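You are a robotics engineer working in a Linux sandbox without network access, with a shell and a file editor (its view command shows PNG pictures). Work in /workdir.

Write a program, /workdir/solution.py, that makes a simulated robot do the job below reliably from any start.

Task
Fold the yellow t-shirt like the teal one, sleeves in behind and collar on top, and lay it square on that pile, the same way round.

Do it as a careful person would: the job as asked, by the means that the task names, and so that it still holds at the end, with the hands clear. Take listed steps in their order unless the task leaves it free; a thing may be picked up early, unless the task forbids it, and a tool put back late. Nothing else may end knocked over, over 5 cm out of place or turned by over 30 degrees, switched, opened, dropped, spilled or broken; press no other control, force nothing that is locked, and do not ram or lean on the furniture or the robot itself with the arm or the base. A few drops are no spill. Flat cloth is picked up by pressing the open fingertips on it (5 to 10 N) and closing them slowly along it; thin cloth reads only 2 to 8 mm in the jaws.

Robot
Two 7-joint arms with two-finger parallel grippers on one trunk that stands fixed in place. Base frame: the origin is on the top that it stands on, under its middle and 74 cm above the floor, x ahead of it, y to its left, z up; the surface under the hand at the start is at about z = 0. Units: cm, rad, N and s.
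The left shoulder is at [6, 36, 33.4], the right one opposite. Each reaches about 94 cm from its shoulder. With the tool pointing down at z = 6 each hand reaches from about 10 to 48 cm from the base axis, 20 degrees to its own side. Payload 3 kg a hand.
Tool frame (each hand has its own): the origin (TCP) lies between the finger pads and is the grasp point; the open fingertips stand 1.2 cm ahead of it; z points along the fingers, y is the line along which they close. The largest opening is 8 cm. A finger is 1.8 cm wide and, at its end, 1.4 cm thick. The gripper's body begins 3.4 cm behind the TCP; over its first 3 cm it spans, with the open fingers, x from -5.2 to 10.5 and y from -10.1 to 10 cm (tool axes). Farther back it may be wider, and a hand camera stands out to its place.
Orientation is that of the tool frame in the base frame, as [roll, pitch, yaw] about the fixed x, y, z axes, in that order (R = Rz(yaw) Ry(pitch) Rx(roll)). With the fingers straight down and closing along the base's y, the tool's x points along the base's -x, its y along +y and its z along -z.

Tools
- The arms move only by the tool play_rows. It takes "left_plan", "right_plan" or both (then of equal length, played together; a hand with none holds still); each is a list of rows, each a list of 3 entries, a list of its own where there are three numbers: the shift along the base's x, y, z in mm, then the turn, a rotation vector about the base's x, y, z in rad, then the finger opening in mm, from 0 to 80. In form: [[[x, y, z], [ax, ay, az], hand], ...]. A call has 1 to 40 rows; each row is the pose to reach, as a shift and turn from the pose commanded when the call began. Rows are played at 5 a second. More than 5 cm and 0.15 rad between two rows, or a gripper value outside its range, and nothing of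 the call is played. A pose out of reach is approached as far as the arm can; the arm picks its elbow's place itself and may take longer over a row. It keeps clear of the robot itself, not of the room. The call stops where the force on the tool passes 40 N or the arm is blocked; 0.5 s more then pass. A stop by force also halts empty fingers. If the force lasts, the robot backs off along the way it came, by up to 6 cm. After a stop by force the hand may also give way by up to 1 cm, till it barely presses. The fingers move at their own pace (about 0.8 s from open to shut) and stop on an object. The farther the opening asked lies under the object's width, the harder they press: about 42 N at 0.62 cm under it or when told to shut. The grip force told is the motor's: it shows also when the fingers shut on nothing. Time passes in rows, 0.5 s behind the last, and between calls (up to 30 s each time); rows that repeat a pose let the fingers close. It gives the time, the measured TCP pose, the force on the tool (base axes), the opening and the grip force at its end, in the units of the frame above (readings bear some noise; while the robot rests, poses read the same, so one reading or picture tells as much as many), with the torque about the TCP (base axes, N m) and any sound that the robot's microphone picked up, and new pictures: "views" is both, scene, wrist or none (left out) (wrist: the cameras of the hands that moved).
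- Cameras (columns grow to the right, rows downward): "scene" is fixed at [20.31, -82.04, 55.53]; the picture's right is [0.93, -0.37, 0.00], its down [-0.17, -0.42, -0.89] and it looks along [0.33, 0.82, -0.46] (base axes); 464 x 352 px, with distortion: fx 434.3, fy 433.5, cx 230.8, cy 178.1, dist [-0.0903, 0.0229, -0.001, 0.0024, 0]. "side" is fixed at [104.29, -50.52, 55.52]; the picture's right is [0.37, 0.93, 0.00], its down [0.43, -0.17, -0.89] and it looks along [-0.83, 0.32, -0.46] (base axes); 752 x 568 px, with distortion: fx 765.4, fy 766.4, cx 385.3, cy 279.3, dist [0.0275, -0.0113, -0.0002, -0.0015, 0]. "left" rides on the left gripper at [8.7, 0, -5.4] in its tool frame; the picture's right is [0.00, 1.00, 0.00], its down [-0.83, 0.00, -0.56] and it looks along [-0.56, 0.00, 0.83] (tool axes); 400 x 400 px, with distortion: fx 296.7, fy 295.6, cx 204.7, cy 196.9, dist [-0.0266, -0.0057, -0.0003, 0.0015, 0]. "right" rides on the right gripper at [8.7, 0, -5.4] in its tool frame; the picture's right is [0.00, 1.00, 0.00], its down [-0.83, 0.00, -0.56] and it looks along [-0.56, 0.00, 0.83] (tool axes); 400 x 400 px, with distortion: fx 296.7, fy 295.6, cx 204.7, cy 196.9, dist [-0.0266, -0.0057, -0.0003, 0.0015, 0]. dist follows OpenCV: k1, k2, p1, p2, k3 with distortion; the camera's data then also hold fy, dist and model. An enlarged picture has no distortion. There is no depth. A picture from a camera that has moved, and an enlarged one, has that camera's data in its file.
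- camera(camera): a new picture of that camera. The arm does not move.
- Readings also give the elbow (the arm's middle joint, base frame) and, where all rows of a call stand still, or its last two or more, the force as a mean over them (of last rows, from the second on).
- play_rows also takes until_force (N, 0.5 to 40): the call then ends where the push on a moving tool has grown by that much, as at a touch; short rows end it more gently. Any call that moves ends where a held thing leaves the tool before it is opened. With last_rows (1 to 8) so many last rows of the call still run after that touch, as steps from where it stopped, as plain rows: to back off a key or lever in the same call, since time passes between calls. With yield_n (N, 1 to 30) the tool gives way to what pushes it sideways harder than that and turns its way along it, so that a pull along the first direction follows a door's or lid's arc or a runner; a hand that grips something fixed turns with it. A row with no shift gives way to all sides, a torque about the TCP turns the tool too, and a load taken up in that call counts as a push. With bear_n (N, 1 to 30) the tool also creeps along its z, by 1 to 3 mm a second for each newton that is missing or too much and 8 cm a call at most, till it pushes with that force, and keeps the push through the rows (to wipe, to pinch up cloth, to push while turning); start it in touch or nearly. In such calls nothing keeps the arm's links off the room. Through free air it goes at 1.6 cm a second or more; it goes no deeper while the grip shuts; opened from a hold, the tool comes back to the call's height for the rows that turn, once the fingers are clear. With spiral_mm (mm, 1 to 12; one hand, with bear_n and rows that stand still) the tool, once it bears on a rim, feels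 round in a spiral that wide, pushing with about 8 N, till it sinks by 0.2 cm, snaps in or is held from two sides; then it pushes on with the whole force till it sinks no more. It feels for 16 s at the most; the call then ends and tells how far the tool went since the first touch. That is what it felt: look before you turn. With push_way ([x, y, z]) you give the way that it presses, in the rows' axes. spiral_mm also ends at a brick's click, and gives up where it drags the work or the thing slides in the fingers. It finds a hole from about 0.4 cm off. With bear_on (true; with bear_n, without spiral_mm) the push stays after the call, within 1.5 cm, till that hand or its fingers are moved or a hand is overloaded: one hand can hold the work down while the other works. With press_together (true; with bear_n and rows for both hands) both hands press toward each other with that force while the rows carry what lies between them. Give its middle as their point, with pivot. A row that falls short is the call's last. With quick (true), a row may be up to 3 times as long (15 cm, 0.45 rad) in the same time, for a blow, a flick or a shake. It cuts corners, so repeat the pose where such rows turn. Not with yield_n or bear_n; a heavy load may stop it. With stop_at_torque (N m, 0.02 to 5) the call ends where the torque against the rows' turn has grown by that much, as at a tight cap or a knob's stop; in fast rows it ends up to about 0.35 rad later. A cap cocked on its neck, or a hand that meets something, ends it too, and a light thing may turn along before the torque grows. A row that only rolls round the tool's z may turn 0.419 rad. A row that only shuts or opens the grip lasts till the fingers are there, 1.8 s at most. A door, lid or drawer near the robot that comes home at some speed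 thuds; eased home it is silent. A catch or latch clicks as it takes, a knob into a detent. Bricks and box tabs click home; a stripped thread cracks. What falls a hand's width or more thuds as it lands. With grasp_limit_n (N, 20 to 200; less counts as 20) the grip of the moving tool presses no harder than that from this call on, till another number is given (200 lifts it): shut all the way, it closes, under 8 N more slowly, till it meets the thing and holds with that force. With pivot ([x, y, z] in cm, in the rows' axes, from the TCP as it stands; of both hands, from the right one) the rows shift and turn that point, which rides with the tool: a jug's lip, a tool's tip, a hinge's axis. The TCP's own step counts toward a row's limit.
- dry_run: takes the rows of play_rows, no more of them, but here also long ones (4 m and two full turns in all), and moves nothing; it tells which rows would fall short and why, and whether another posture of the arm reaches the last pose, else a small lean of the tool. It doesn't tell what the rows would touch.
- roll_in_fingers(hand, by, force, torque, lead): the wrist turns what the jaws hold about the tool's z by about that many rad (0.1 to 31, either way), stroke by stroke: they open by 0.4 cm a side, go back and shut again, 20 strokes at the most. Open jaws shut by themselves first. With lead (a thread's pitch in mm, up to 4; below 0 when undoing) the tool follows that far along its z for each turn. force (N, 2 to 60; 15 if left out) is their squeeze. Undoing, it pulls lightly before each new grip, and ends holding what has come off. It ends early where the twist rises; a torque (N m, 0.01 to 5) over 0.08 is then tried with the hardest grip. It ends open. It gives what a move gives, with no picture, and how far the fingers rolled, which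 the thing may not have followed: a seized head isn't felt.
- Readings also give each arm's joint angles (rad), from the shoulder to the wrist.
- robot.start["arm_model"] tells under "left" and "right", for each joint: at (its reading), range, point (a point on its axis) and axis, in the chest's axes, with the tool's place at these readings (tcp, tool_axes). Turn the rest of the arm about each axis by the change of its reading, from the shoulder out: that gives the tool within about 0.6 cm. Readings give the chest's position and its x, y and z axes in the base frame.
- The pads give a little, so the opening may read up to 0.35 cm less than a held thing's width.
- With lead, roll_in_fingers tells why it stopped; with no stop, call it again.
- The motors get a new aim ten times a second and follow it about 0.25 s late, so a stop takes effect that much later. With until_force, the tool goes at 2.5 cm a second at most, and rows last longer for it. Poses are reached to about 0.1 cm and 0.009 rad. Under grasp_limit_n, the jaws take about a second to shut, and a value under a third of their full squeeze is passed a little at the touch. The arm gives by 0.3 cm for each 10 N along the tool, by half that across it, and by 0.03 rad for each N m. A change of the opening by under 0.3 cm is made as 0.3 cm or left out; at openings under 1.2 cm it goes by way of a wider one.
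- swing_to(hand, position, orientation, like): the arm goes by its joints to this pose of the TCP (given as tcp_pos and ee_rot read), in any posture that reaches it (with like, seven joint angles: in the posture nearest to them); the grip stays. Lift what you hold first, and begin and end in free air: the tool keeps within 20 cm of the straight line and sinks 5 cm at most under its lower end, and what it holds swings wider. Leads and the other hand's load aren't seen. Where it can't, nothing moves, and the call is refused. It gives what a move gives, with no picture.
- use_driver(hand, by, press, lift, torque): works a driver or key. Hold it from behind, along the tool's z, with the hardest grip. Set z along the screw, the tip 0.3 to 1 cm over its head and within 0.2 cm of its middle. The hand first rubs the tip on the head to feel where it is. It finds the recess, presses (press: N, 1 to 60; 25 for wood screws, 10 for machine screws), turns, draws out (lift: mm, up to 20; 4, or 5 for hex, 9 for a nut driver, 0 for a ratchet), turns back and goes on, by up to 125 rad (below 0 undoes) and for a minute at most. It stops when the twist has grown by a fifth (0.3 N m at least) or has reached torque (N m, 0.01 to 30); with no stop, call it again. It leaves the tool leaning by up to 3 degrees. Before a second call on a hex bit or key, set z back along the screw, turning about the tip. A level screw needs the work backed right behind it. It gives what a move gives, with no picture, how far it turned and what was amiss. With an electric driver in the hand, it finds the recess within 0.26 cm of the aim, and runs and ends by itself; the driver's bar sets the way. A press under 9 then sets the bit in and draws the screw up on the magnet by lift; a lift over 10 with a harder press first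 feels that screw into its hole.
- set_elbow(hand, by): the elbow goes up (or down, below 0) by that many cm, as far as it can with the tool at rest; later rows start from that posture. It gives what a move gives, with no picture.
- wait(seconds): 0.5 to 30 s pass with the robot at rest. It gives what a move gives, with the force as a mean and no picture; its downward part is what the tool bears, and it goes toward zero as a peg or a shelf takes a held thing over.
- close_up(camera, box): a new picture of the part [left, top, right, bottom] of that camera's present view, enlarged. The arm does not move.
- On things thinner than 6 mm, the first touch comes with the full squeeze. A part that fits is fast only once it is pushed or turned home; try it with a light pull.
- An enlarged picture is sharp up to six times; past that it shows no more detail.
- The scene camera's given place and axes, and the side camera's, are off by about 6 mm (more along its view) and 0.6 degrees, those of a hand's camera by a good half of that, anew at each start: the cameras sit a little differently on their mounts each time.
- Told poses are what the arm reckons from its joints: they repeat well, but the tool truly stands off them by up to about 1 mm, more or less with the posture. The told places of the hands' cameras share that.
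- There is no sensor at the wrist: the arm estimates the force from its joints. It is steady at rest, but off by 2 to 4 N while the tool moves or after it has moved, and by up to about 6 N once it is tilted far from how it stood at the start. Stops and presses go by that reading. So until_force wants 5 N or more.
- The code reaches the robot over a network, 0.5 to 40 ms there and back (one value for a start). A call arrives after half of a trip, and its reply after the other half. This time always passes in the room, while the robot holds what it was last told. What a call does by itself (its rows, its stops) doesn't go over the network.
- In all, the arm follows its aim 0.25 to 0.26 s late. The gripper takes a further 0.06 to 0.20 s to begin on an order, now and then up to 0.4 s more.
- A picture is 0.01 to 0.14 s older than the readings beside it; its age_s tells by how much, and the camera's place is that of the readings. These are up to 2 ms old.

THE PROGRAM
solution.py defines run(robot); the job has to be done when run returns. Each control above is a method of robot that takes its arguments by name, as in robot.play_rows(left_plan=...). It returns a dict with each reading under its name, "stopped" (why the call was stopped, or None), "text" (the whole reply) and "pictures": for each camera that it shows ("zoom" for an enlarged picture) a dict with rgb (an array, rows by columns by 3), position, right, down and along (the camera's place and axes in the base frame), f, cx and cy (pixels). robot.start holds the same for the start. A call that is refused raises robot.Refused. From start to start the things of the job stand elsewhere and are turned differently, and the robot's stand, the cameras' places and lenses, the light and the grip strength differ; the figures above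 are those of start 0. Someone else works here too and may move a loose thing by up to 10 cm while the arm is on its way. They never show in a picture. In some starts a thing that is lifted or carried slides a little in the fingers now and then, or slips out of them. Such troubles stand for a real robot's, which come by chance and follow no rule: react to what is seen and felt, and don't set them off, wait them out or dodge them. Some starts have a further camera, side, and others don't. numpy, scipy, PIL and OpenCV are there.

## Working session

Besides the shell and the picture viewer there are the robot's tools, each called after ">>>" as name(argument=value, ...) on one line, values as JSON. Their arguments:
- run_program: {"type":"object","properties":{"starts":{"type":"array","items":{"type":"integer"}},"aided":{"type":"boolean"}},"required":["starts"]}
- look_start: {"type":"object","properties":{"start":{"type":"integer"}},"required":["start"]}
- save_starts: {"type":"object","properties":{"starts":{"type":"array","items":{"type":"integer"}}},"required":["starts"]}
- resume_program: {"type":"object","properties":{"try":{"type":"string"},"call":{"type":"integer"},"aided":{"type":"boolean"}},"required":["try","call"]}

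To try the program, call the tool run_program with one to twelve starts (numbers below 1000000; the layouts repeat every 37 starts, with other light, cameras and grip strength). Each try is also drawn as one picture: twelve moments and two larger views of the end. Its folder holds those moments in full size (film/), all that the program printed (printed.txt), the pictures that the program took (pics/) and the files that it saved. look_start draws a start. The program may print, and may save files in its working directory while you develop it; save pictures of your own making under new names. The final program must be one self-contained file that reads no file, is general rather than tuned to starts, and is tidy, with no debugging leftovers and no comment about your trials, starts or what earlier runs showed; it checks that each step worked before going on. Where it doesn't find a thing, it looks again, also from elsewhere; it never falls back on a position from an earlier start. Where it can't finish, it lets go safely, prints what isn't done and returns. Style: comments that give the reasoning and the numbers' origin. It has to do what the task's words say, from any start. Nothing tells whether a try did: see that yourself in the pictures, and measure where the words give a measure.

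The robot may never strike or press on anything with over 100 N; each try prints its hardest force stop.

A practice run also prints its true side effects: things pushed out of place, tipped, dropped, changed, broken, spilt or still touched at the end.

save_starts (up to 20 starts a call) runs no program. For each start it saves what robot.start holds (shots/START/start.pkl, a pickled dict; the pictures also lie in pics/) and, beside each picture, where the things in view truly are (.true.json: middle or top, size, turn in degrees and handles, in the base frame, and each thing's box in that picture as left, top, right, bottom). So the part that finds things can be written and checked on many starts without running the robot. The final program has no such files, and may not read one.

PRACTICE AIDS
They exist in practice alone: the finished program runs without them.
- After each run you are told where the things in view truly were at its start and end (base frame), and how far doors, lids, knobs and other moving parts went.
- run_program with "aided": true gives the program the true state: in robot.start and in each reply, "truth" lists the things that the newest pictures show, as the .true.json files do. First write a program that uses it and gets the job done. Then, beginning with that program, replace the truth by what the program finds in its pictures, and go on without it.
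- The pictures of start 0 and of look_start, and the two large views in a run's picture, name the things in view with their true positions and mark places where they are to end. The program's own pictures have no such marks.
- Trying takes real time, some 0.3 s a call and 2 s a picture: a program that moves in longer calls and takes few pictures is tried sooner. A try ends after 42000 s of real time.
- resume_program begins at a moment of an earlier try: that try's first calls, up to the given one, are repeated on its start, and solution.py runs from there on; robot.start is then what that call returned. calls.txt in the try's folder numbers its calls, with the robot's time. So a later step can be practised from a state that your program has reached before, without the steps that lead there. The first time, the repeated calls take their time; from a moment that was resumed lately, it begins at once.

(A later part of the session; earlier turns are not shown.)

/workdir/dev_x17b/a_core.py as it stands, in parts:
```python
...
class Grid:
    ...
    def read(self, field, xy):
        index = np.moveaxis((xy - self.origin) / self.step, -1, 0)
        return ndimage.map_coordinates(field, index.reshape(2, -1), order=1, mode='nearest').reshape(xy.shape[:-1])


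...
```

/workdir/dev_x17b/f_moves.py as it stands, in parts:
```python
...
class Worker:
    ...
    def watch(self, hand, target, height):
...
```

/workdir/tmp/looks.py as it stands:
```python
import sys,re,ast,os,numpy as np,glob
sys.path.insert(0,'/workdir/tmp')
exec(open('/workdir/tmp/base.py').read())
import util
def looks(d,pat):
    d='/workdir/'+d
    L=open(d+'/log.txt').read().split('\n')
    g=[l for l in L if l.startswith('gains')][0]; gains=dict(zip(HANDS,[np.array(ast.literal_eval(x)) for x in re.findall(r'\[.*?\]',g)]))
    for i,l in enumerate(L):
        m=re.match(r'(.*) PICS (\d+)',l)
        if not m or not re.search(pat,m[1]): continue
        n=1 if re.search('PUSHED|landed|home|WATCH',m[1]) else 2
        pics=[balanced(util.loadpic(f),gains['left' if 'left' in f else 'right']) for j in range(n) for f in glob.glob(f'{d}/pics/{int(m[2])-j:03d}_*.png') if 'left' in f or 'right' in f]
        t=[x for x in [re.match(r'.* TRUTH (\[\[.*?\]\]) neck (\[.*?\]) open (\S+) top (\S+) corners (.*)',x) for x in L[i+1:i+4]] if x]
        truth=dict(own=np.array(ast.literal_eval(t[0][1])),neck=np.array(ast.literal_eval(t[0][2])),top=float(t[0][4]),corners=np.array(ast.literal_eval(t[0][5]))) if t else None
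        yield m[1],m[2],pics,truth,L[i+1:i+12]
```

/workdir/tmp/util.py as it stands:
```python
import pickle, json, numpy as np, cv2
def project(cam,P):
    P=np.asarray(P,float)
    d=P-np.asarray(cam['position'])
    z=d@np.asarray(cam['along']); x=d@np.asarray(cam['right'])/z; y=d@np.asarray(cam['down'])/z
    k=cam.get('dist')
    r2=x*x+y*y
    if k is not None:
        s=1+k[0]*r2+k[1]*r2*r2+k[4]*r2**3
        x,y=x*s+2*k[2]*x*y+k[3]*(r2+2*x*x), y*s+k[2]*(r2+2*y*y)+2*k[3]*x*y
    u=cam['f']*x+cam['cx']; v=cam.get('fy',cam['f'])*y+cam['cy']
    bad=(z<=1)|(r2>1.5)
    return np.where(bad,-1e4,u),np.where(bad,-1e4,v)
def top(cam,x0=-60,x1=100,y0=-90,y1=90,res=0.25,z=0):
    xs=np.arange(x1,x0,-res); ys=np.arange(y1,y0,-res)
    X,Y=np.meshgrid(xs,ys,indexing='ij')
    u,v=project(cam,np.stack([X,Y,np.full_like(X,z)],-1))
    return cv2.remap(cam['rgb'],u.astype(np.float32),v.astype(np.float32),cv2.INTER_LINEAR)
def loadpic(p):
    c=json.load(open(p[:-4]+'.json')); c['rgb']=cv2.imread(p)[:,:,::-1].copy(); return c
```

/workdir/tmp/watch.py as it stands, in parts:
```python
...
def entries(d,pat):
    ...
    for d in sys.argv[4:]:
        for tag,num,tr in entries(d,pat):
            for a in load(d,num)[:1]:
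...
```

```bash
cd /workdir; HALF=20 python tmp/watch.py 'LOOK (packet|landed)' 7 280 runs/030_start{222,223,225,227,229,234,239,242,250}; grep -H -E '^LANDED' runs/030_start*/log.txt | cut -c1-200
```

```text
runs/030_start222/log.txt:LANDED own [[-11.85, -15.04], [8.55, 10.43]] whole [[-11.14, -14.11], [8.71, 10.89]] off 3.59 size [20.4, 25.47] jut 0.98
runs/030_start223/log.txt:LANDED own [[-11.38, -10.66], [9.85, 10.05]] whole [[-10.66, -11.07], [9.68, 10.47]] off 1.93 size [21.22, 20.71] jut 1.08
runs/030_start223/log.txt:LANDED own [[-8.66, -13.05], [10.54, 10.09]] whole [[-9.01, -12.18], [10.0, 10.49]] off 1.6 size [19.21, 23.14] jut 1.18
runs/030_start223/log.txt:LANDED own [[-8.66, -13.05], [10.54, 10.09]] whole [[-9.01, -12.18], [10.0, 10.49]] off 1.6 size [19.21, 23.14] jut 1.18
runs/030_start223/log.txt:LANDED own [[-9.41, -13.76], [10.58, 10.76]] whole [[-8.76, -12.76], [10.65, 11.1]] off 2.31 size [19.99, 24.52] jut 1.15
runs/030_start223/log.txt:LANDED own [[-8.85, -13.5], [10.84, 10.58]] whole [[-8.98, -12.65], [10.4, 10.93]] off 2.05 size [19.69, 24.07] jut 1.4
runs/030_start223/log.txt:LANDED own [[-8.85, -13.5], [10.84, 10.58]] whole [[-8.98, -12.65], [10.4, 10.93]] off 2.05 size [19.69, 24.07] jut 1.4
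runs/030_start225/log.txt:LANDED own [[-8.09, -10.44], [9.22, 11.48]] whole [[-8.44, -10.96], [9.4, 11.49]] off 1.36 size [17.31, 21.93] jut 1.26
runs/030_start225/log.txt:LANDED own [[-8.09, -10.44], [9.22, 11.48]] whole [[-8.44, -10.96], [9.4, 11.49]] off 1.36 size [17.31, 21.93] jut 1.26
runs/030_start225/log.txt:LANDED own [[-8.11, -10.48], [9.62, 11.65]] whole [[-8.37, -10.78], [9.12, 11.85]] off 1.34 size [17.73, 22.12] jut 1.28
runs/030_start225/log.txt:LANDED own [[-8.11, -10.48], [9.62, 11.65]] whole [[-8.37, -10.78], [9.12, 11.85]] off 1.34 size [17.73, 22.12] jut 1.28
runs/030_start227/log.txt:LANDED own [[-11.86, -12.97], [8.03, 10.28]] whole [[-11.11, -12.13], [8.74, 10.67]] off 2.41 size [19.89, 23.25] jut 1.43
runs/030_start229/log.txt:LANDED own [[-10.74, -11.62], [10.04, 13.46]] whole [[-10.1, -11.66], [9.86, 12.59]] off 2.01 size [20.78, 25.09] jut 1.21
runs/030_start229/log.txt:LANDED own [[-10.74, -11.62], [10.04, 13.46]] whole [[-10.1, -11.66], [9.86, 12.59]] off 2.01 size [20.78, 25.09] jut 1.21
runs/030_start229/log.txt:LANDED own [[-10.16, -11.6], [10.31, 13.47]] whole [[-10.49, -11.76], [9.53, 12.57]] off 2.02 size [20.46, 25.07] jut 0.6
runs/030_start229/log.txt:LANDED own [[-10.16, -11.6], [10.31, 13.47]] whole [[-10.49, -11.76], [9.53, 12.57]] off 2.02 size [20.46, 25.07] jut 0.6
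runs/030_start234/log.txt:LANDED own [[-11.03, -11.77], [7.96, 10.94]] whole [[-10.31, -11.62], [8.28, 11.28]] off 1.58 size [18.99, 22.71] jut 0.53
runs/030_start234/log.txt:LANDED own [[-11.03, -11.77], [7.96, 10.94]] whole [[-10.31, -11.62], [8.28, 11.28]] off 1.58 size [18.99, 22.71] jut 0.53
runs/030_start234/log.txt:LANDED own [[-10.55, -11.85], [8.66, 11.85]] whole [[-10.92, -12.26], [8.18, 11.01]] off 1.1 size [19.21, 23.7] jut 0.68
runs/030_start234/log.txt:LANDED own [[-10.55, -11.85], [8.66, 11.85]] whole [[-10.92, -12.26], [8.18, 11.01]] off 1.1 size [19.21, 23.7] jut 0.68
runs/030_start239/log.txt:LANDED own [[-10.86, -11.92], [9.23, 11.43]] whole [[-10.17, -11.71], [9.44, 11.57]] off 1.41 size [20.09, 23.35] jut 0.92
runs/030_start239/log.txt:LANDED own [[-10.86, -11.92], [9.23, 11.43]] whole [[-10.17, -11.71], [9.44, 11.57]] off 1.41 size [20.09, 23.35] jut 0.92
runs/030_start239/log.txt:LANDED own [[-10.55, -12.64], [9.45, 11.86]] whole [[-9.81, -12.03], [9.79, 11.14]] off 1.19 size [20.0, 24.5] jut 0.74
runs/030_start239/log.txt:LANDED own [[-10.55, -12.64], [9.45, 11.86]] whole [[-9.81, -12.03], [9.79, 11.14]] off 1.19 size [20.0, 24.5] jut 0.74
runs/030_start242/log.txt:LANDED own [[-10.23, -12.11], [8.23, 12.6]] whole [[-9.88, -11.82], [8.51, 11.94]] off 1.22 size [18.46, 24.7] jut 1.53
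runs/030_start243/log.txt:LANDED own [[-9.14, -15.55], [16.77, 16.33]] whole [[-9.32, -14.58], [15.76, 15.27]] off 7.32 size [25.91, 31.88] jut 2.43
runs/030_start250/log.txt:LANDED own [[-10.22, -12.97], [8.59, 10.65]] whole [[-9.87, -12.15], [8.89, 10.99]] off 1.52 size [18.8, 23.62] jut 0.53
runs/030_start250/log.txt:LANDED own [[-10.22, -12.97], [8.59, 10.65]] whole [[-9.87, -12.15], [8.89, 10.99]] off 1.52 size [18.8, 23.62] jut 0.53
runs/030_start250/log.txt:LANDED own [[-10.43, -12.84], [8.74, 10.64]] whole [[-10.13, -12.2], [9.07, 10.98]] off 1.39 size [19.17, 23.48] jut 0.89
runs/030_start250/log.txt:LANDED own [[-10.43, -12.84], [8.74, 10.64]] whole [[-10.13, -12.2], [9.07, 10.98]] off 1.39 size [19.17, 23.48] jut 0.89
```

View /workdir/tmp/a.png

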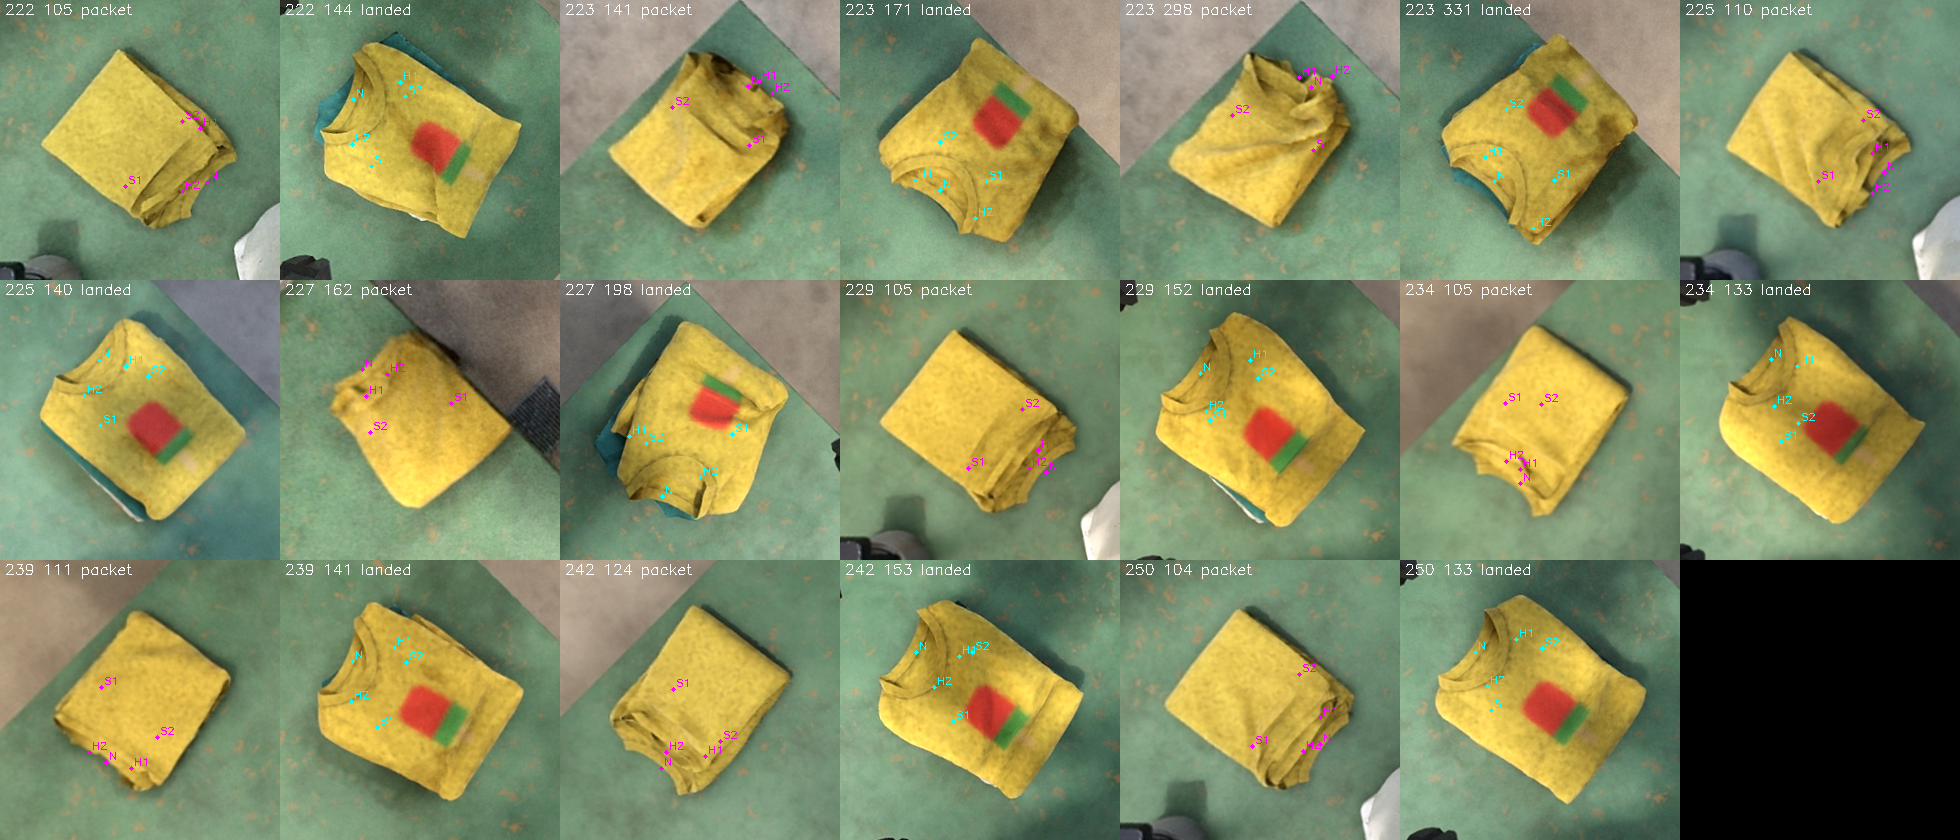

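```bash
cd /workdir; cat tmp/pinchview.py; for s in 223 227; do grep -n -A14 '^strip collar' runs/030_start$s/log.txt | grep -E '^[0-9]+.(m[0-9]|REPINCH|plan|strip)' | sed -E 's/ e[0-9]+ q\[[^]]*\]//g; s/real=[0-9]+ //' | cut -c1-230; echo; done; python tmp/pinchview.py 'strip collar' 6 320 runs/030_start{223,227,243,225,239}
```

```text
"""pinchview.py TAG cols px runs...: hover pictures with the pinch marked, for the pinch before each line matching TAG"""
exec(open('/workdir/tmp/looks.py').read())
import json
tag,cols,px=sys.argv[1],int(sys.argv[2]),int(sys.argv[3]); tiles=[]
after=os.environ.get('AFTER'); Z=float(os.environ.get('Z',1.2)); R=float(os.environ.get('R',7))
for d in sys.argv[4:]:
    L=open(d+'/log.txt').read().split('\n')
    files=sorted(glob.glob(d+'/pics/*_left.png')+glob.glob(d+'/pics/*_right.png'))
    for i,l in enumerate(L):
        if not re.match(tag,l): continue
        if after: j=next((k for k in range(i,len(L)) if 'bear_n' in L[k]),None)
        else: j=next((k for k in range(i,0,-1) if 'bear_n' in L[k] and ' l:' in L[k] and ' r:' in L[k]),None)
        if j is None: continue
        num=int(next(re.search(r'PICS (\d+)',L[k])[1] for k in range(j,0,-1) if ' PICS ' in L[k]))
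        ms=[L[k] for k in range(j,0,-1) if re.match(r'm\d+ ',L[k])][:3]
        for h in HANDS:
            g=lambda s:(lambda m:m and (np.array(ast.literal_eval(m[1])),float(m[2])))(re.search(h[0]+r':(\[.*?\]) F\[.*?\] w(\S+)',s))
            if not g(ms[0]): continue
            (p,w),(_,op),(hv,_)=g(ms[0]),g(ms[1]),g(ms[2])
            eye=hv[:3]+attitude(np.r_[hv,0]).apply(CAMERA_AT)
            cand=[f for f in files if h in f and int(os.path.basename(f)[:3])>num][:40]
            pics=[util.loadpic(f) for f in cand]
            pic=min(pics,key=lambda q:length(np.array(q['position'])-eye))
            tip=p[:2]+1.2*p[4:6]; F=Frame(tip,p[3])
            g2=np.moveaxis(np.indices((px,px)),0,-1)[...,::-1]*[1,-1]*(2*R/px)+[-R,R]
            u,v=project(pic,np.dstack([F(g2.reshape(-1,2)).reshape(px,px,2),np.full((px,px),Z)]))
            im=cv2.remap(pic['rgb'],u,v,cv2.INTER_LINEAR)[...,::-1].copy(); s=px/2/R
            for k in (1,-1): cv2.rectangle(im,(int(px/2+k*op/2*s),int(px/2-0.9*s)),(int(px/2+k*(op/2+1.4)*s),int(px/2+0.9*s)),(255,0,255),1)
            cv2.circle(im,(px//2,px//2),2,(255,0,255),-1)
            cv2.putText(im,f'{d[-3:]} {h[0]} w{w} z{p[2]}',(3,14),0,0.5,(255,255,255),1); tiles.append(im)
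tiles+=[tiles[0]*0]*(-len(tiles)%cols)
cv2.imwrite('/workdir/tmp/a.png',np.vstack([np.hstack(tiles[i:i+cols]) for i in range(0,len(tiles),cols)]))
195:strip collar 0.1 [-0.26, -0.15] -0.01 edges [[7.6, 7.8, 7.7, 7.9, 7.9, 8.1, 8.1, 7.9, 7.9, 8.1, 8.4, 8.3], [7.7, 7.7, 7.7, 7.7, 7.9, 8.0, 8.0, 8.0, 8.1, 8.1, 8.1, 8.4]] bottom [-43.78, -43.63]
196-m76 t=240.9 rows=swing l:[38.2, 54.4, 18.1, -2.3, -0.1, -0.2] F[-0.3, 1.1, -0.2] w8.01  
197-m77 t=243.0 rows=swing r:[35.0, 32.3, 17.7, 1.3, 0.1, 0.3] F[1.1, -0.5, 1.7] w7.99  
198-plan cost 0.93 extra 0.0 tries 0 swings 1
199-m78 t=244.4 rows=3 l:[39.1, 49.6, 10.2, -2.3, -0.2, -0.2] F[-0.9, 0.8, -0.2] w5.5 r:[27.7, 34.7, 10.1, 1.3, 0.1, 0.3] F[1.5, -0.8, 0.9] w5.5  
202-m79 t=245.8 rows=4 l:[37.8, 48.2, 2.0, -2.3, -0.1, -0.2] F[0.2, -0.2, 0.0] w4.0 r:[28.3, 37.5, 1.9, 1.3, 0.1, 0.3] F[0.7, -1.4, 2.6] w3.98  
203-m80 t=247.7 rows=4 l:[37.9, 48.1, 1.6, -2.3, -0.1, -0.2] F[-0.5, -0.4, 5.0] w0.24 r:[28.4, 37.5, 1.7, 1.3, 0.1, 0.3] F[1.3, -1.8, 7.0] w0.0 {'bear_n': 8, 'push_way': [0, 0, -1]} 
204-REPINCH ['left', 'right'] [0.24, 0.0]
205-m81 t=249.1 rows=2 l:[38.2, 48.5, 3.8, -2.3, -0.1, -0.2] F[-0.4, 0.1, -1.7] w4.05 r:[28.2, 36.7, 3.7, 1.3, 0.1, 0.3] F[0.9, -1.0, 1.0] w4.0  
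206-m82 t=250.2 rows=3 l:[37.5, 48.0, 1.9, -2.3, -0.1, -0.2] F[0.7, 0.2, 0.0] w4.05 r:[28.6, 37.7, 2.0, 1.3, 0.1, 0.3] F[0.1, -1.7, 2.5] w4.0  
207-m83 t=256.3 rows=4 l:[37.6, 47.9, 1.6, -2.3, -0.1, -0.2] F[-1.6, 0.2, 12.8] w0.33 r:[28.7, 37.8, 1.8, 1.3, 0.1, 0.3] F[2.0, -0.1, 9.3] w0.33 {'bear_n': 8, 'push_way': [0, 0, -1]} 
208-m84 t=260.8 rows=19 l:[63.8, 25.0, 4.0, -2.3, -0.2, -0.2] F[-0.4, 0.5, -0.4] w0.33 r:[54.3, 14.2, 3.8, 1.4, 0.0, 0.2] F[0.0, 0.4, 2.3] w0.33  
209-m85 t=266.3 rows=1 l:[63.8, 25.0, 4.0, -2.3, -0.2, -0.2] F[-0.2, 0.6, -0.5] w2.02 r:[54.3, 14.2, 3.7, 1.4, 0.0, 0.2] F[-0.2, -0.4, 2.1] w2.02  
411:strip collar 0.15 [-0.08, 0.16] -0.02 edges [[7.3, 7.6, 7.7, 7.8, 8.1, 8.2, 8.1, 8.0, 8.0, 7.9, 8.0, 8.1], [7.9, 7.8, 7.6, 7.5, 7.6, 7.5, 7.7, 7.8, 7.8, 7.9, 8.2, 8.4]] bottom [-43.58, -42.82]
412-m184 t=508.4 rows=swing l:[38.6, 54.3, 18.1, -2.3, -0.2, -0.2] F[-0.3, 0.1, -0.1] w7.96  
413-m185 t=510.4 rows=swing r:[35.3, 32.4, 17.6, 1.3, 0.1, 0.3] F[2.0, -2.6, 2.8] w7.96  
414-plan cost 0.94 extra 0.0 tries 0 swings 1
415-m186 t=511.9 rows=3 l:[39.5, 49.6, 10.2, -2.3, -0.2, -0.2] F[-0.9, 0.2, -0.6] w5.48 r:[28.0, 34.9, 10.1, 1.3, 0.1, 0.3] F[1.3, -0.8, 1.0] w5.48  
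418-m187 t=513.2 rows=4 l:[38.1, 48.1, 1.9, -2.3, -0.1, -0.2] F[-0.2, 0.8, -0.3] w3.96 r:[28.6, 37.6, 2.0, 1.3, 0.1, 0.3] F[1.1, -1.3, 2.7] w3.96  
419-m188 t=515.2 rows=4 l:[38.3, 48.1, 1.6, -2.3, -0.1, -0.2] F[-1.5, 0.6, 2.3] w0.29 r:[28.8, 37.6, 1.8, 1.3, 0.1, 0.3] F[0.8, -2.0, 8.2] w0.24 {'bear_n': 8, 'push_way': [0, 0, -1]} 
420-REPINCH ['right'] [0.24]
421-m189 t=516.4 rows=2 r:[28.4, 36.8, 3.8, 1.3, 0.1, 0.3] F[0.9, -0.6, 1.5] w3.96  stopped in row 2 (left hand): the force on the tool passed its limit at 40 N (the readings are from after the stop); the commanded pose is now the
422-m190 t=517.8 rows=2 r:[28.7, 36.9, 4.1, 1.3, 0.1, 0.3] F[0.4, 0.3, 0.6] w3.96  
423-m191 t=518.9 rows=3 r:[28.8, 37.8, 1.9, 1.3, 0.1, 0.3] F[0.2, -2.0, 4.9] w3.96  
424-m192 t=520.6 rows=4 r:[29.0, 37.8, 1.8, 1.3, 0.1, 0.3] F[0.1, -2.1, 7.4] w0.33 {'bear_n': 8, 'push_way': [0, 0, -1]} 
425-m193 t=524.9 rows=19 l:[63.8, 27.1, 4.2, -2.2, -0.1, -0.2] F[-1.1, 0.6, -0.4] w0.29 r:[55.2, 15.3, 4.0, 1.4, 0.0, 0.2] F[0.1, 0.7, 2.0] w0.33  

213:strip collar 0.22 [-0.35, 0.75] -0.03 edges [[7.5, 7.5, 7.6, 7.7, 7.8, 7.9, 8.1, 8.1, 8.0, 7.8, 8.0, 8.0], [7.2, 7.3, 7.7, 8.0, 8.2, 8.0, 7.8, 8.0, 8.0, 7.9, 8.1, 8.1]] bottom [-42.97, -42.66]
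214-m76 t=241.3 rows=swing l:[23.0, -2.0, 18.5, -0.9, 0.0, 0.0] F[1.2, -2.6, 0.1] w7.97  
215-m77 t=243.9 rows=swing r:[37.2, -19.7, 17.6, 2.3, -0.2, 0.2] F[0.4, 0.1, 0.5] w7.98  
218-plan cost 0.45 extra 0.0 tries 2 swings 1
219-m78 t=245.1 rows=3 l:[21.0, -5.4, 10.5, -0.9, -0.0, 0.0] F[0.4, -0.5, 1.1] w5.47 r:[31.5, -17.8, 10.0, 2.3, -0.2, 0.2] F[0.9, -0.4, -0.7] w5.48  
222-m79 t=246.4 rows=4 l:[20.9, -5.5, 1.8, -0.9, 0.0, -0.0] F[1.6, -2.8, 1.4] w3.97 r:[29.7, -15.8, 2.0, 2.3, -0.2, 0.2] F[-0.7, -0.1, 1.2] w3.98  
223-m80 t=248.5 rows=4 l:[21.0, -5.4, 1.5, -0.9, -0.0, -0.0] F[0.7, -3.1, 3.8] w0.37 r:[29.8, -15.7, 1.6, 2.3, -0.2, 0.2] F[-2.8, 0.9, 6.9] w0.24 {'bear_n': 8, 'push_way': [0, 0, -1]} 
224-REPINCH ['right'] [0.24]
225-m81 t=249.9 rows=2 r:[30.2, -16.3, 3.7, 2.3, -0.2, 0.2] F[-1.5, 1.4, -1.7] w4.04  
226-m82 t=251.0 rows=3 r:[29.5, -15.5, 1.9, 2.3, -0.2, 0.2] F[-1.1, -0.1, 0.4] w4.04  
227-m83 t=252.9 rows=4 r:[29.6, -15.4, 1.6, 2.3, -0.2, 0.3] F[0.4, 2.3, 5.8] w0.36 {'bear_n': 8, 'push_way': [0, 0, -1]} 
```

View /workdir/tmp/a.png

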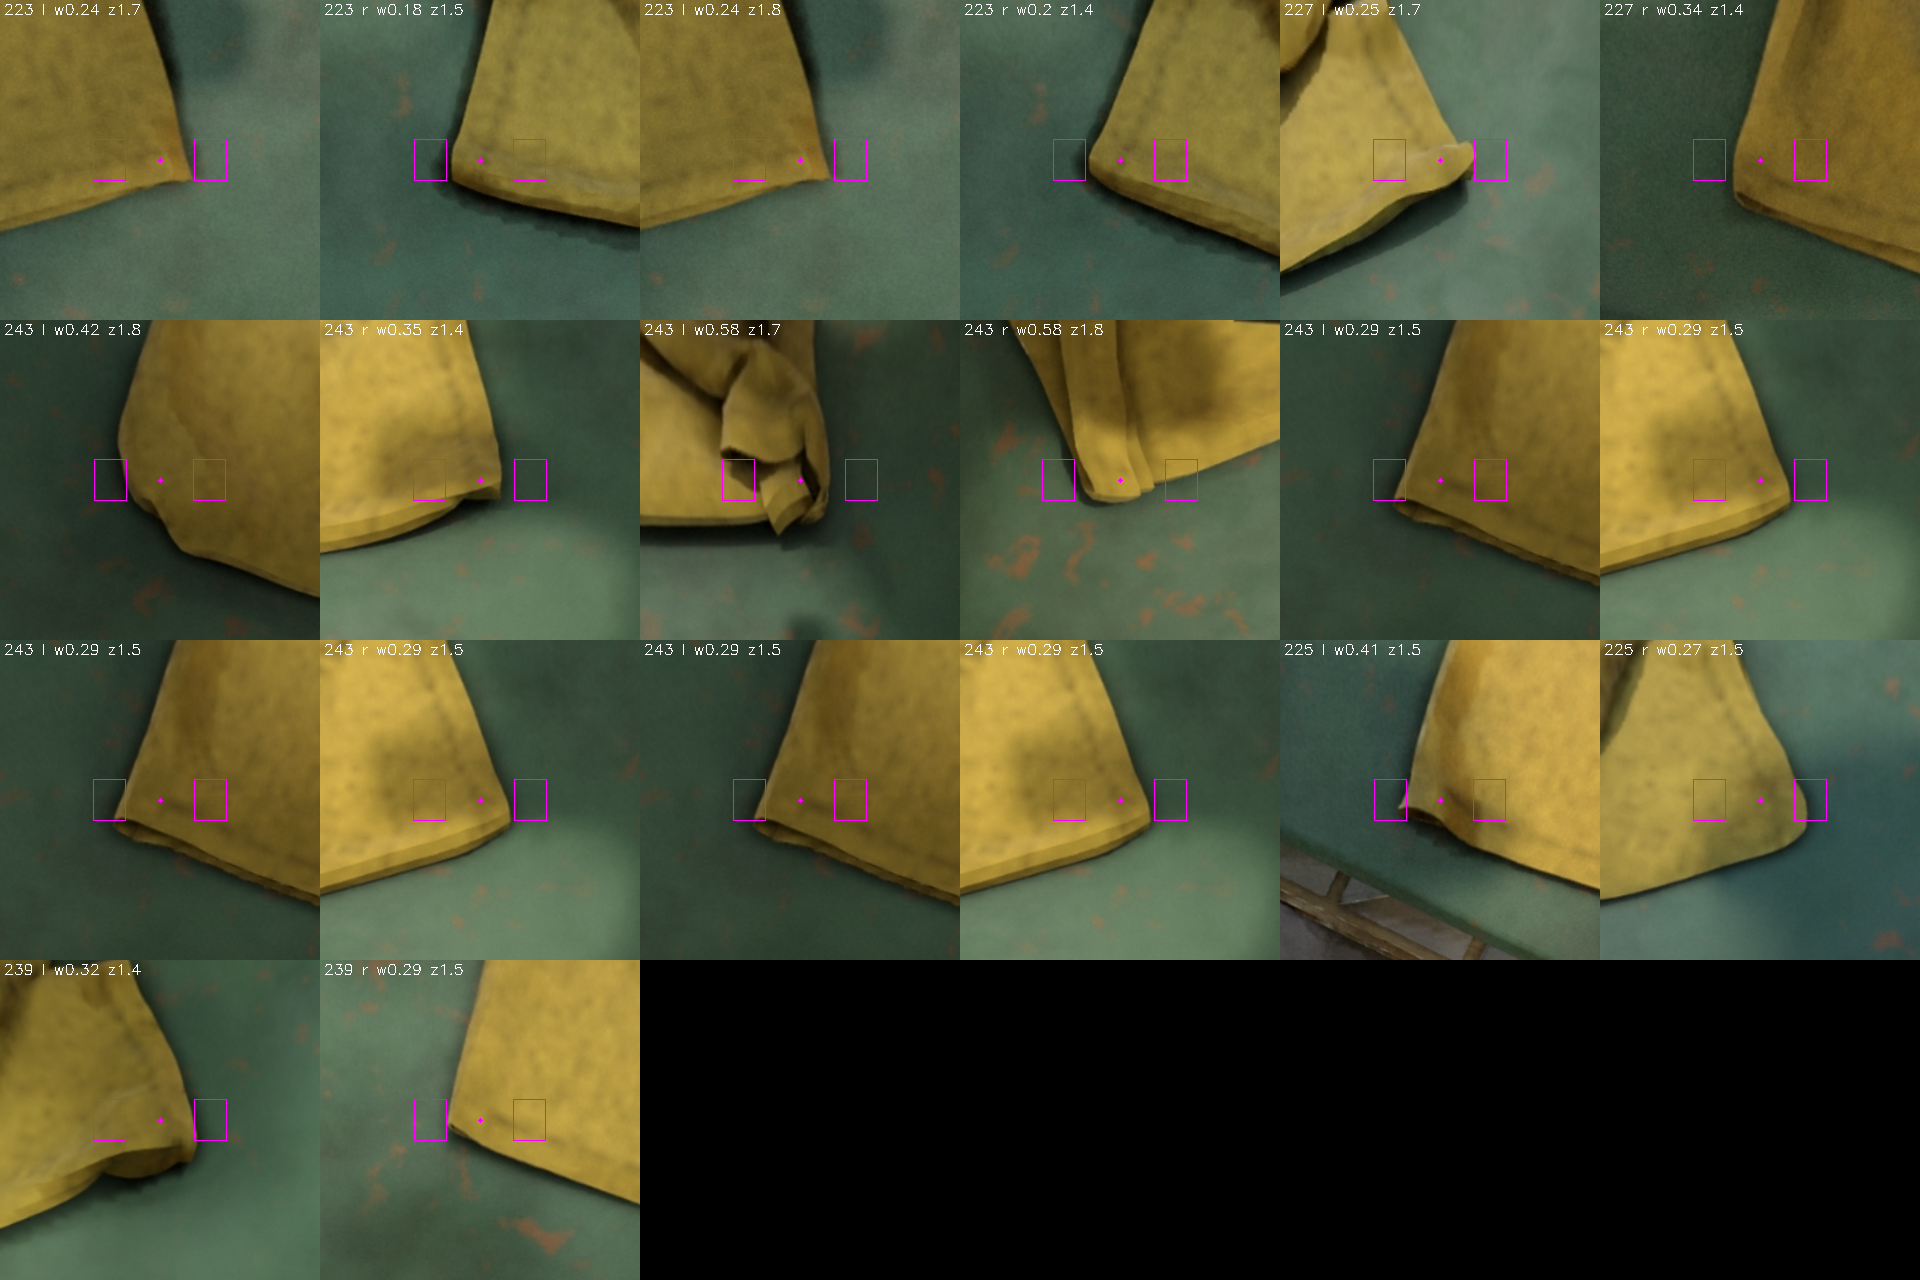

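```bash
cd /workdir; AFTER=1 Z=1.0 R=5 python tmp/pinchview.py 'strip collar' 8 240 runs/030_start{223,227,225,239,222,229,234,242,250} runs/029_start{53,71,75}; for d in runs/030_start* runs/029_start*; do grep -A40 '^strip collar' $d/log.txt | awk '/^strip collar/{f=1} f&&/bear_n/{print; f=0}' | sed -E 's/ e[0-9]+ q\[[^]]*\]//g; s/real=[0-9]+ //; s/F\[[^,]*,[^,]*, /F/g; s/\{.*//' | sed "s/^/${d##*start} /"; done | cut -c1-170
```

```text
222 m58 t=180.0 rows=4 l:[34.1, 14.7, 1.6, -0.7, 0.0, -0.0] F7.8] w0.3 r:[45.3, 6.1, 1.6, 2.5, -0.2, 0.1] F6.0] w0.33 
223 m80 t=247.7 rows=4 l:[37.9, 48.1, 1.6, -2.3, -0.1, -0.2] F5.0] w0.24 r:[28.4, 37.5, 1.7, 1.3, 0.1, 0.3] F7.0] w0.0 
223 m188 t=515.2 rows=4 l:[38.3, 48.1, 1.6, -2.3, -0.1, -0.2] F2.3] w0.29 r:[28.8, 37.6, 1.8, 1.3, 0.1, 0.3] F8.2] w0.24 
225 m57 t=188.6 rows=4 l:[33.2, 15.0, 1.4, -1.6, -0.0, -0.1] F6.3] w0.34 r:[43.8, 6.9, 1.7, 2.5, -0.3, 0.2] F7.1] w0.38 
227 m80 t=248.5 rows=4 l:[21.0, -5.4, 1.5, -0.9, -0.0, -0.0] F3.8] w0.37 r:[29.8, -15.7, 1.6, 2.3, -0.2, 0.2] F6.9] w0.24 
229 m58 t=182.7 rows=4 l:[33.2, 15.2, 1.6, -0.7, 0.0, 0.0] F7.4] w0.29 r:[44.1, 6.6, 1.6, 2.5, -0.2, 0.1] F7.0] w0.51 
234 m58 t=189.7 rows=4 l:[59.2, -8.0, 1.3, -2.2, -0.1, -0.2] F9.0] w0.33 r:[51.2, -19.6, 1.6, 1.0, 0.0, 0.0] F7.5] w0.4 
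239 m59 t=198.5 rows=4 l:[63.4, -9.4, 1.5, -2.2, -0.1, -0.1] F8.0] w0.25 r:[54.4, -21.6, 1.6, 0.9, -0.0, 0.0] F8.0] w0.32 
242 m71 t=226.1 rows=4 l:[63.5, -9.7, 1.4, -2.2, -0.1, -0.1] F9.0] w0.37 r:[55.4, -20.0, 1.6, 0.9, 0.1, 0.1] F9.3] w0.29 
243 m80 t=241.9 rows=4 r:[49.5, -23.9, 1.6, 3.1, -0.0, 0.0] F7.9] w0.32 
243 m177 t=497.6 rows=4 l:[18.4, 1.3, 1.4, -1.7, -0.0, -0.2] F0.1] w4.03 r:[10.2, -9.5, 1.8, 0.9, -0.1, -0.1] F2.7] w0.29 
250 m58 t=178.0 rows=4 l:[33.9, 14.8, 1.7, -0.7, 0.0, -0.0] F6.7] w0.38 r:[45.4, 5.9, 1.5, 2.5, -0.2, 0.1] F8.9] w0.35 
48 m59 t=177.8 rows=4 l:[62.9, -10.4, 1.7, -2.3, -0.0, -0.0] F8.1] w0.4 r:[52.3, -22.4, 1.5, 0.8, 0.1, 0.1] F7.2] w0.24 
53 m67 t=213.8 rows=4 l:[38.7, 47.8, 1.5, -2.3, -0.1, -0.2] F7.7] w0.48 r:[29.2, 36.4, 1.9, 1.4, 0.1, 0.3] F8.2] w0.36 
61 m59 t=188.9 rows=4 l:[62.8, -8.2, 1.7, -2.2, 0.0, -0.0] F8.4] w0.35 r:[53.8, -20.3, 1.6, 0.9, 0.1, 0.2] F7.8] w0.43 
62 m80 t=234.7 rows=4 l:[63.9, -11.1, 1.6, -2.2, -0.2, -0.3] F8.3] w0.23 r:[54.8, -22.9, 1.6, 0.9, -0.0, 0.0] F7.9] w0.19 
64 m66 t=202.7 rows=4 l:[63.0, -10.8, 1.6, -2.2, -0.1, -0.2] F8.0] w0.24 r:[52.8, -23.4, 1.6, 0.9, 0.0, -0.0] F7.8] w0.24 
71 m130 t=368.2 rows=4 l:[36.4, 49.8, 1.5, -1.8, -0.1, -0.3] F7.2] w0.31 r:[27.7, 38.8, 1.7, 1.9, -0.1, 0.3] F9.0] w0.31 
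74 m58 t=181.5 rows=4 l:[62.9, -11.3, 1.6, -2.2, -0.1, -0.1] F8.0] w0.4 r:[54.8, -22.3, 1.5, 0.9, 0.1, 0.1] F7.5] w0.43 
75 m78 t=231.1 rows=4 l:[38.0, 47.6, 1.4, -2.3, -0.2, -0.2] F10.1] w0.19 r:[31.0, 39.9, 1.8, 1.3, 0.1, 0.3] F7.1] w0.29 
78 m110 t=317.7 rows=4 l:[63.2, -10.2, 1.8, -2.2, -0.1, -0.1] F7.6] w0.2 r:[55.9, -20.3, 1.7, 1.0, 0.1, 0.2] F8.2] w0.31 
83 m59 t=189.4 rows=4 l:[65.7, -12.5, 1.5, -2.2, -0.1, -0.1] F8.4] w0.41 r:[57.6, -23.0, 1.6, 0.9, 0.1, 0.1] F6.5] w0.44 
92 m95 t=293.6 rows=4 l:[61.2, -8.8, 1.5, -2.2, -0.1, -0.2] F7.7] w0.31 r:[52.6, -20.2, 1.6, 0.9, -0.0, 0.0] F8.4] w0.33 
```

View /workdir/tmp/a.png

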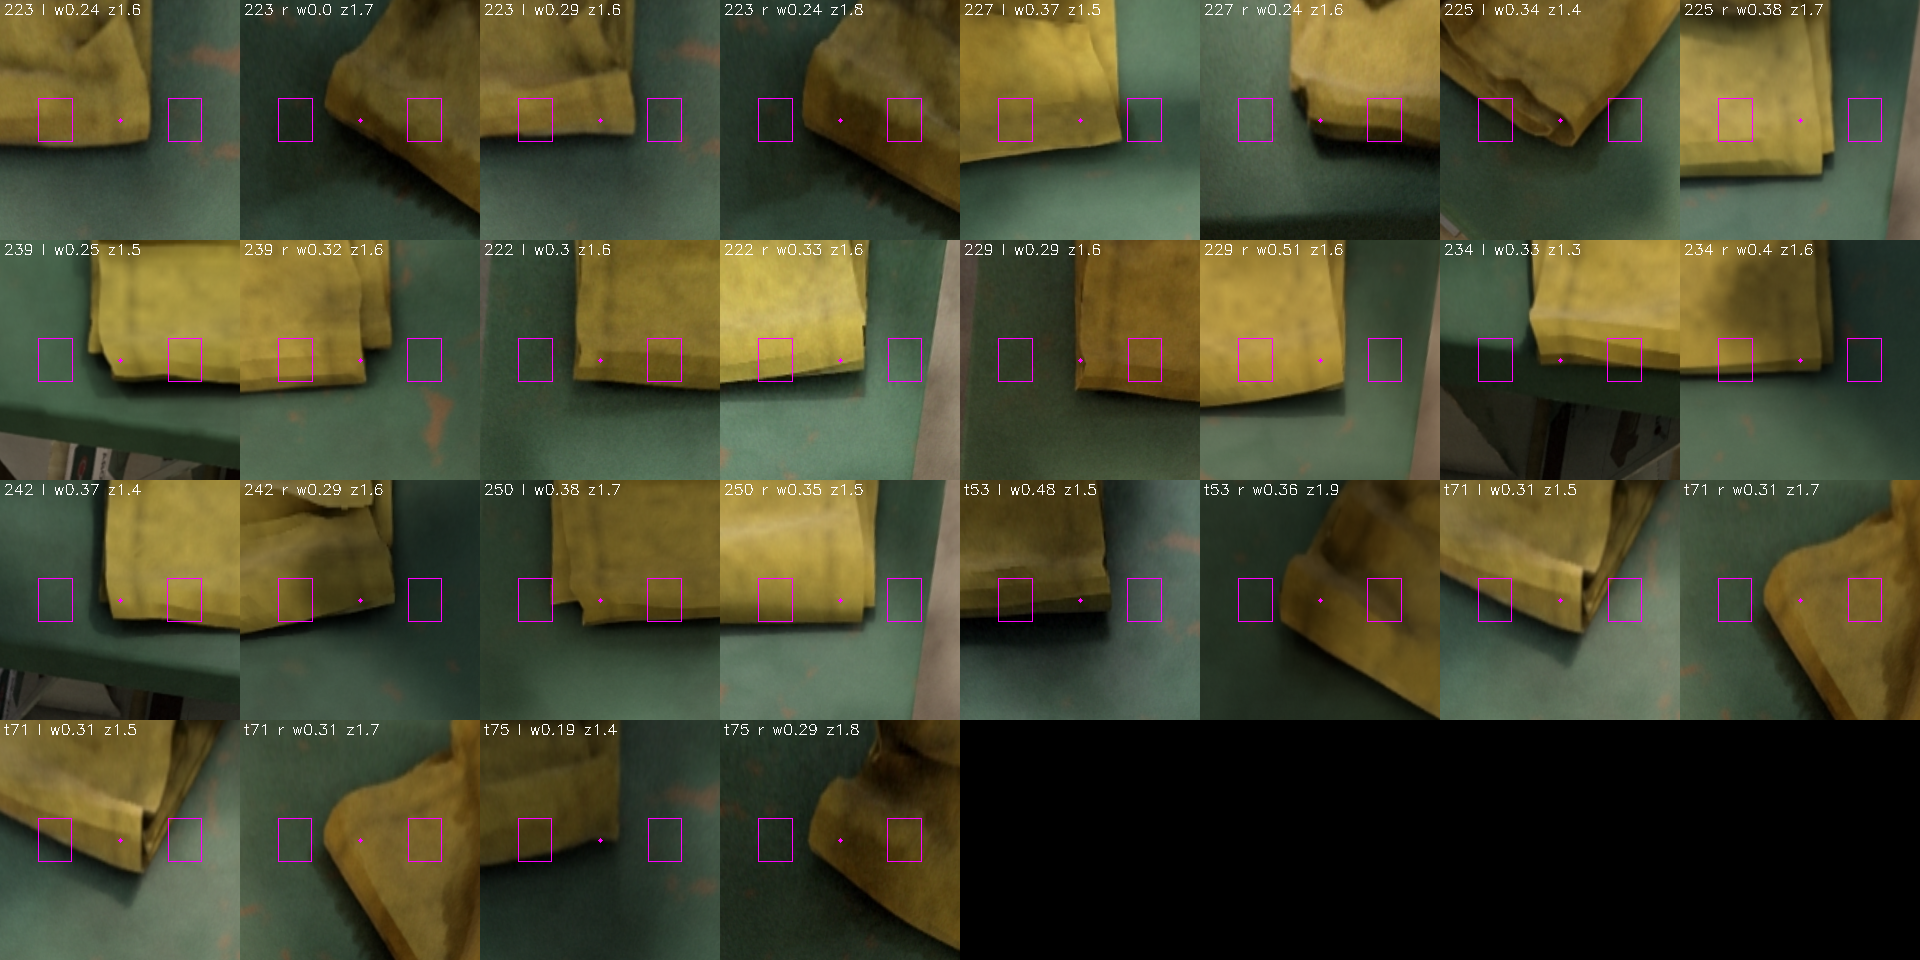

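```bash
cd /workdir; for d in runs/030_start{222,242,243} runs/029_start{48,61,62,64,78,92}; do s=${d##*start}; echo "== $d layout $((s%37))"; awk '/^m[0-9]+ t=/{t=$2} /^TRANSFER/{f=1} f&&/^(CONE|WIDE|END LAY|SIDE|TRANSFER|SETBACK|END |FAILED|PUSH )/{print t, $0}' $d/log.txt | cut -c1-90 | head -16; done; cat > tmp/t113.py <<'E'
import sys; sys.argv=[sys.argv[0]]+sys.argv[1:]
exec(open('/workdir/tmp/watch.py').read().replace("for tag,num,tr in entries(d,pat):","es=entries(d,pat); k=next((i for i,e in enumerate(es) if 'landed' in e[0]),99); es=es[k:k+8]\n        for tag,num,tr in es+[es[-1]]*(8-len(es)) if es else []:"))
E
HALF=36 python tmp/t113.py 'LOOK|WATCH' 8 240 runs/030_start{222,242,227,223} runs/029_start{48,61,64,53}
```

```text
== runs/030_start222 layout 0
t=241.3 TRANSFER {'far': 2.0, 'land': 2.0}
t=264.4 PUSH right [-0.32, -15.06] lean 0.45 yaw 0.0 at [0.07, 12.69]
t=275.4 CONE [26.1, -59.24] lobe 0 False
t=311.6 SETBACK the trailing tip is out of reach
t=318.0 CONE [44.5, -34.51] lobe 0 False
t=349.3 WIDE [29.3, -25.99] 230 -1 sleeve hand right laycost 0.0
t=369.9 CONE [57.35, -20.89] hem True
t=397.1 WIDE [30.64, -25.3] 240 -1 sleeve hand right laycost 0.0
t=426.8 END LAY hem [35.88, -10.68] 340 drag 7
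t=464.8 SIDE berth [32.0, -14.0] 150 -1 drag 14 last True
t=490.0 CONE [37.45, 6.74] cuff False
t=521.4 WIDE [29.3, -25.99] 230 -1 sleeve hand right laycost 0.0
t=539.9 END capped
== runs/030_start242 layout 20
t=272.6 TRANSFER {'far': 0.0, 'land': 0.0}
t=297.2 PUSH right [-0.81, -18.05] lean 0.45 yaw 0.0 at [0.09, 12.68]
t=312.8 CONE [25.22, -56.48] lobe 0 False
t=337.5 SETBACK the trailing tip is out of reach
t=344.2 CONE [60.61, -25.71] lobe 0 False
t=376.3 WIDE [31.86, -32.44] 220 -1 sleeve hand right laycost 0.0
t=394.3 CONE [21.04, -18.25] hem True
t=425.2 WIDE [31.86, -32.44] 220 -1 sleeve hand right laycost 0.0
t=444.9 CONE [46.85, -49.8] lobe 1 False
t=475.8 WIDE [31.86, -32.44] 220 -1 sleeve hand right laycost 0.0
t=495.7 END capped
== runs/030_start243 layout 21
t=538.3 TRANSFER {'far': 0.0, 'land': 2.0}
t=557.7 CONE [39.68, 19.16] lobe 0 False
t=586.8 WIDE [29.86, -32.44] 220 -1 sleeve hand right laycost 0.0
t=603.6 END capped
== runs/029_start48 layout 11
t=262.2 TRANSFER open end True
t=281.2 PUSH right [-1.27, -24.3] lean 0.45 yaw 0.0 at [0.05, 12.69]
t=297.4 CONE [26.98, -58.81] lobe 0 False
t=338.9 WIDE [29.3, -25.99] 230 -1 sleeve hand right laycost 0.0
t=359.7 END capped
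== runs/029_start61 layout 24
t=254.8 TRANSFER open end True
t=274.9 PUSH right [0.11, -22.03] lean 0.45 yaw 0.0 at [0.01, 12.69]
t=289.5 CONE [29.37, -56.95] lobe 0 False
t=324.6 WIDE [30.64, -25.3] 240 -1 sleeve hand right laycost 0.0
t=345.7 END capped
== runs/029_start62 layout 25
t=295.4 TRANSFER open end True
t=315.1 PUSH right [-0.57, -18.95] lean 0.45 yaw 0.0 at [0.01, 12.69]
t=328.8 CONE [36.19, -62.68] lobe 0 False
t=359.4 WIDE [29.3, -23.99] 230 -1 sleeve hand right laycost 0.0
t=381.7 END capped
== runs/029_start64 layout 27
t=273.7 TRANSFER open end True
t=292.9 PUSH right [1.09, -21.47] lean 0.45 yaw 0.0 at [-0.03, 12.69]
t=308.1 CONE [18.61, -49.31] lobe 0 False
t=347.8 WIDE [29.3, -25.99] 230 -1 sleeve hand right laycost 0.0
t=368.2 END capped
== runs/029_start78 layout 4
t=379.2 TRANSFER open end False
t=397.8 PUSH right [0.79, -16.22] lean 0.45 yaw 0.0 at [-0.05, 12.69]
t=409.1 END capped
== runs/029_start92 layout 18
t=337.9 TRANSFER open end False
t=356.9 PUSH right [-0.13, -18.61] lean 0.45 yaw 0.0 at [0.05, 12.69]
t=371.6 END capped
```

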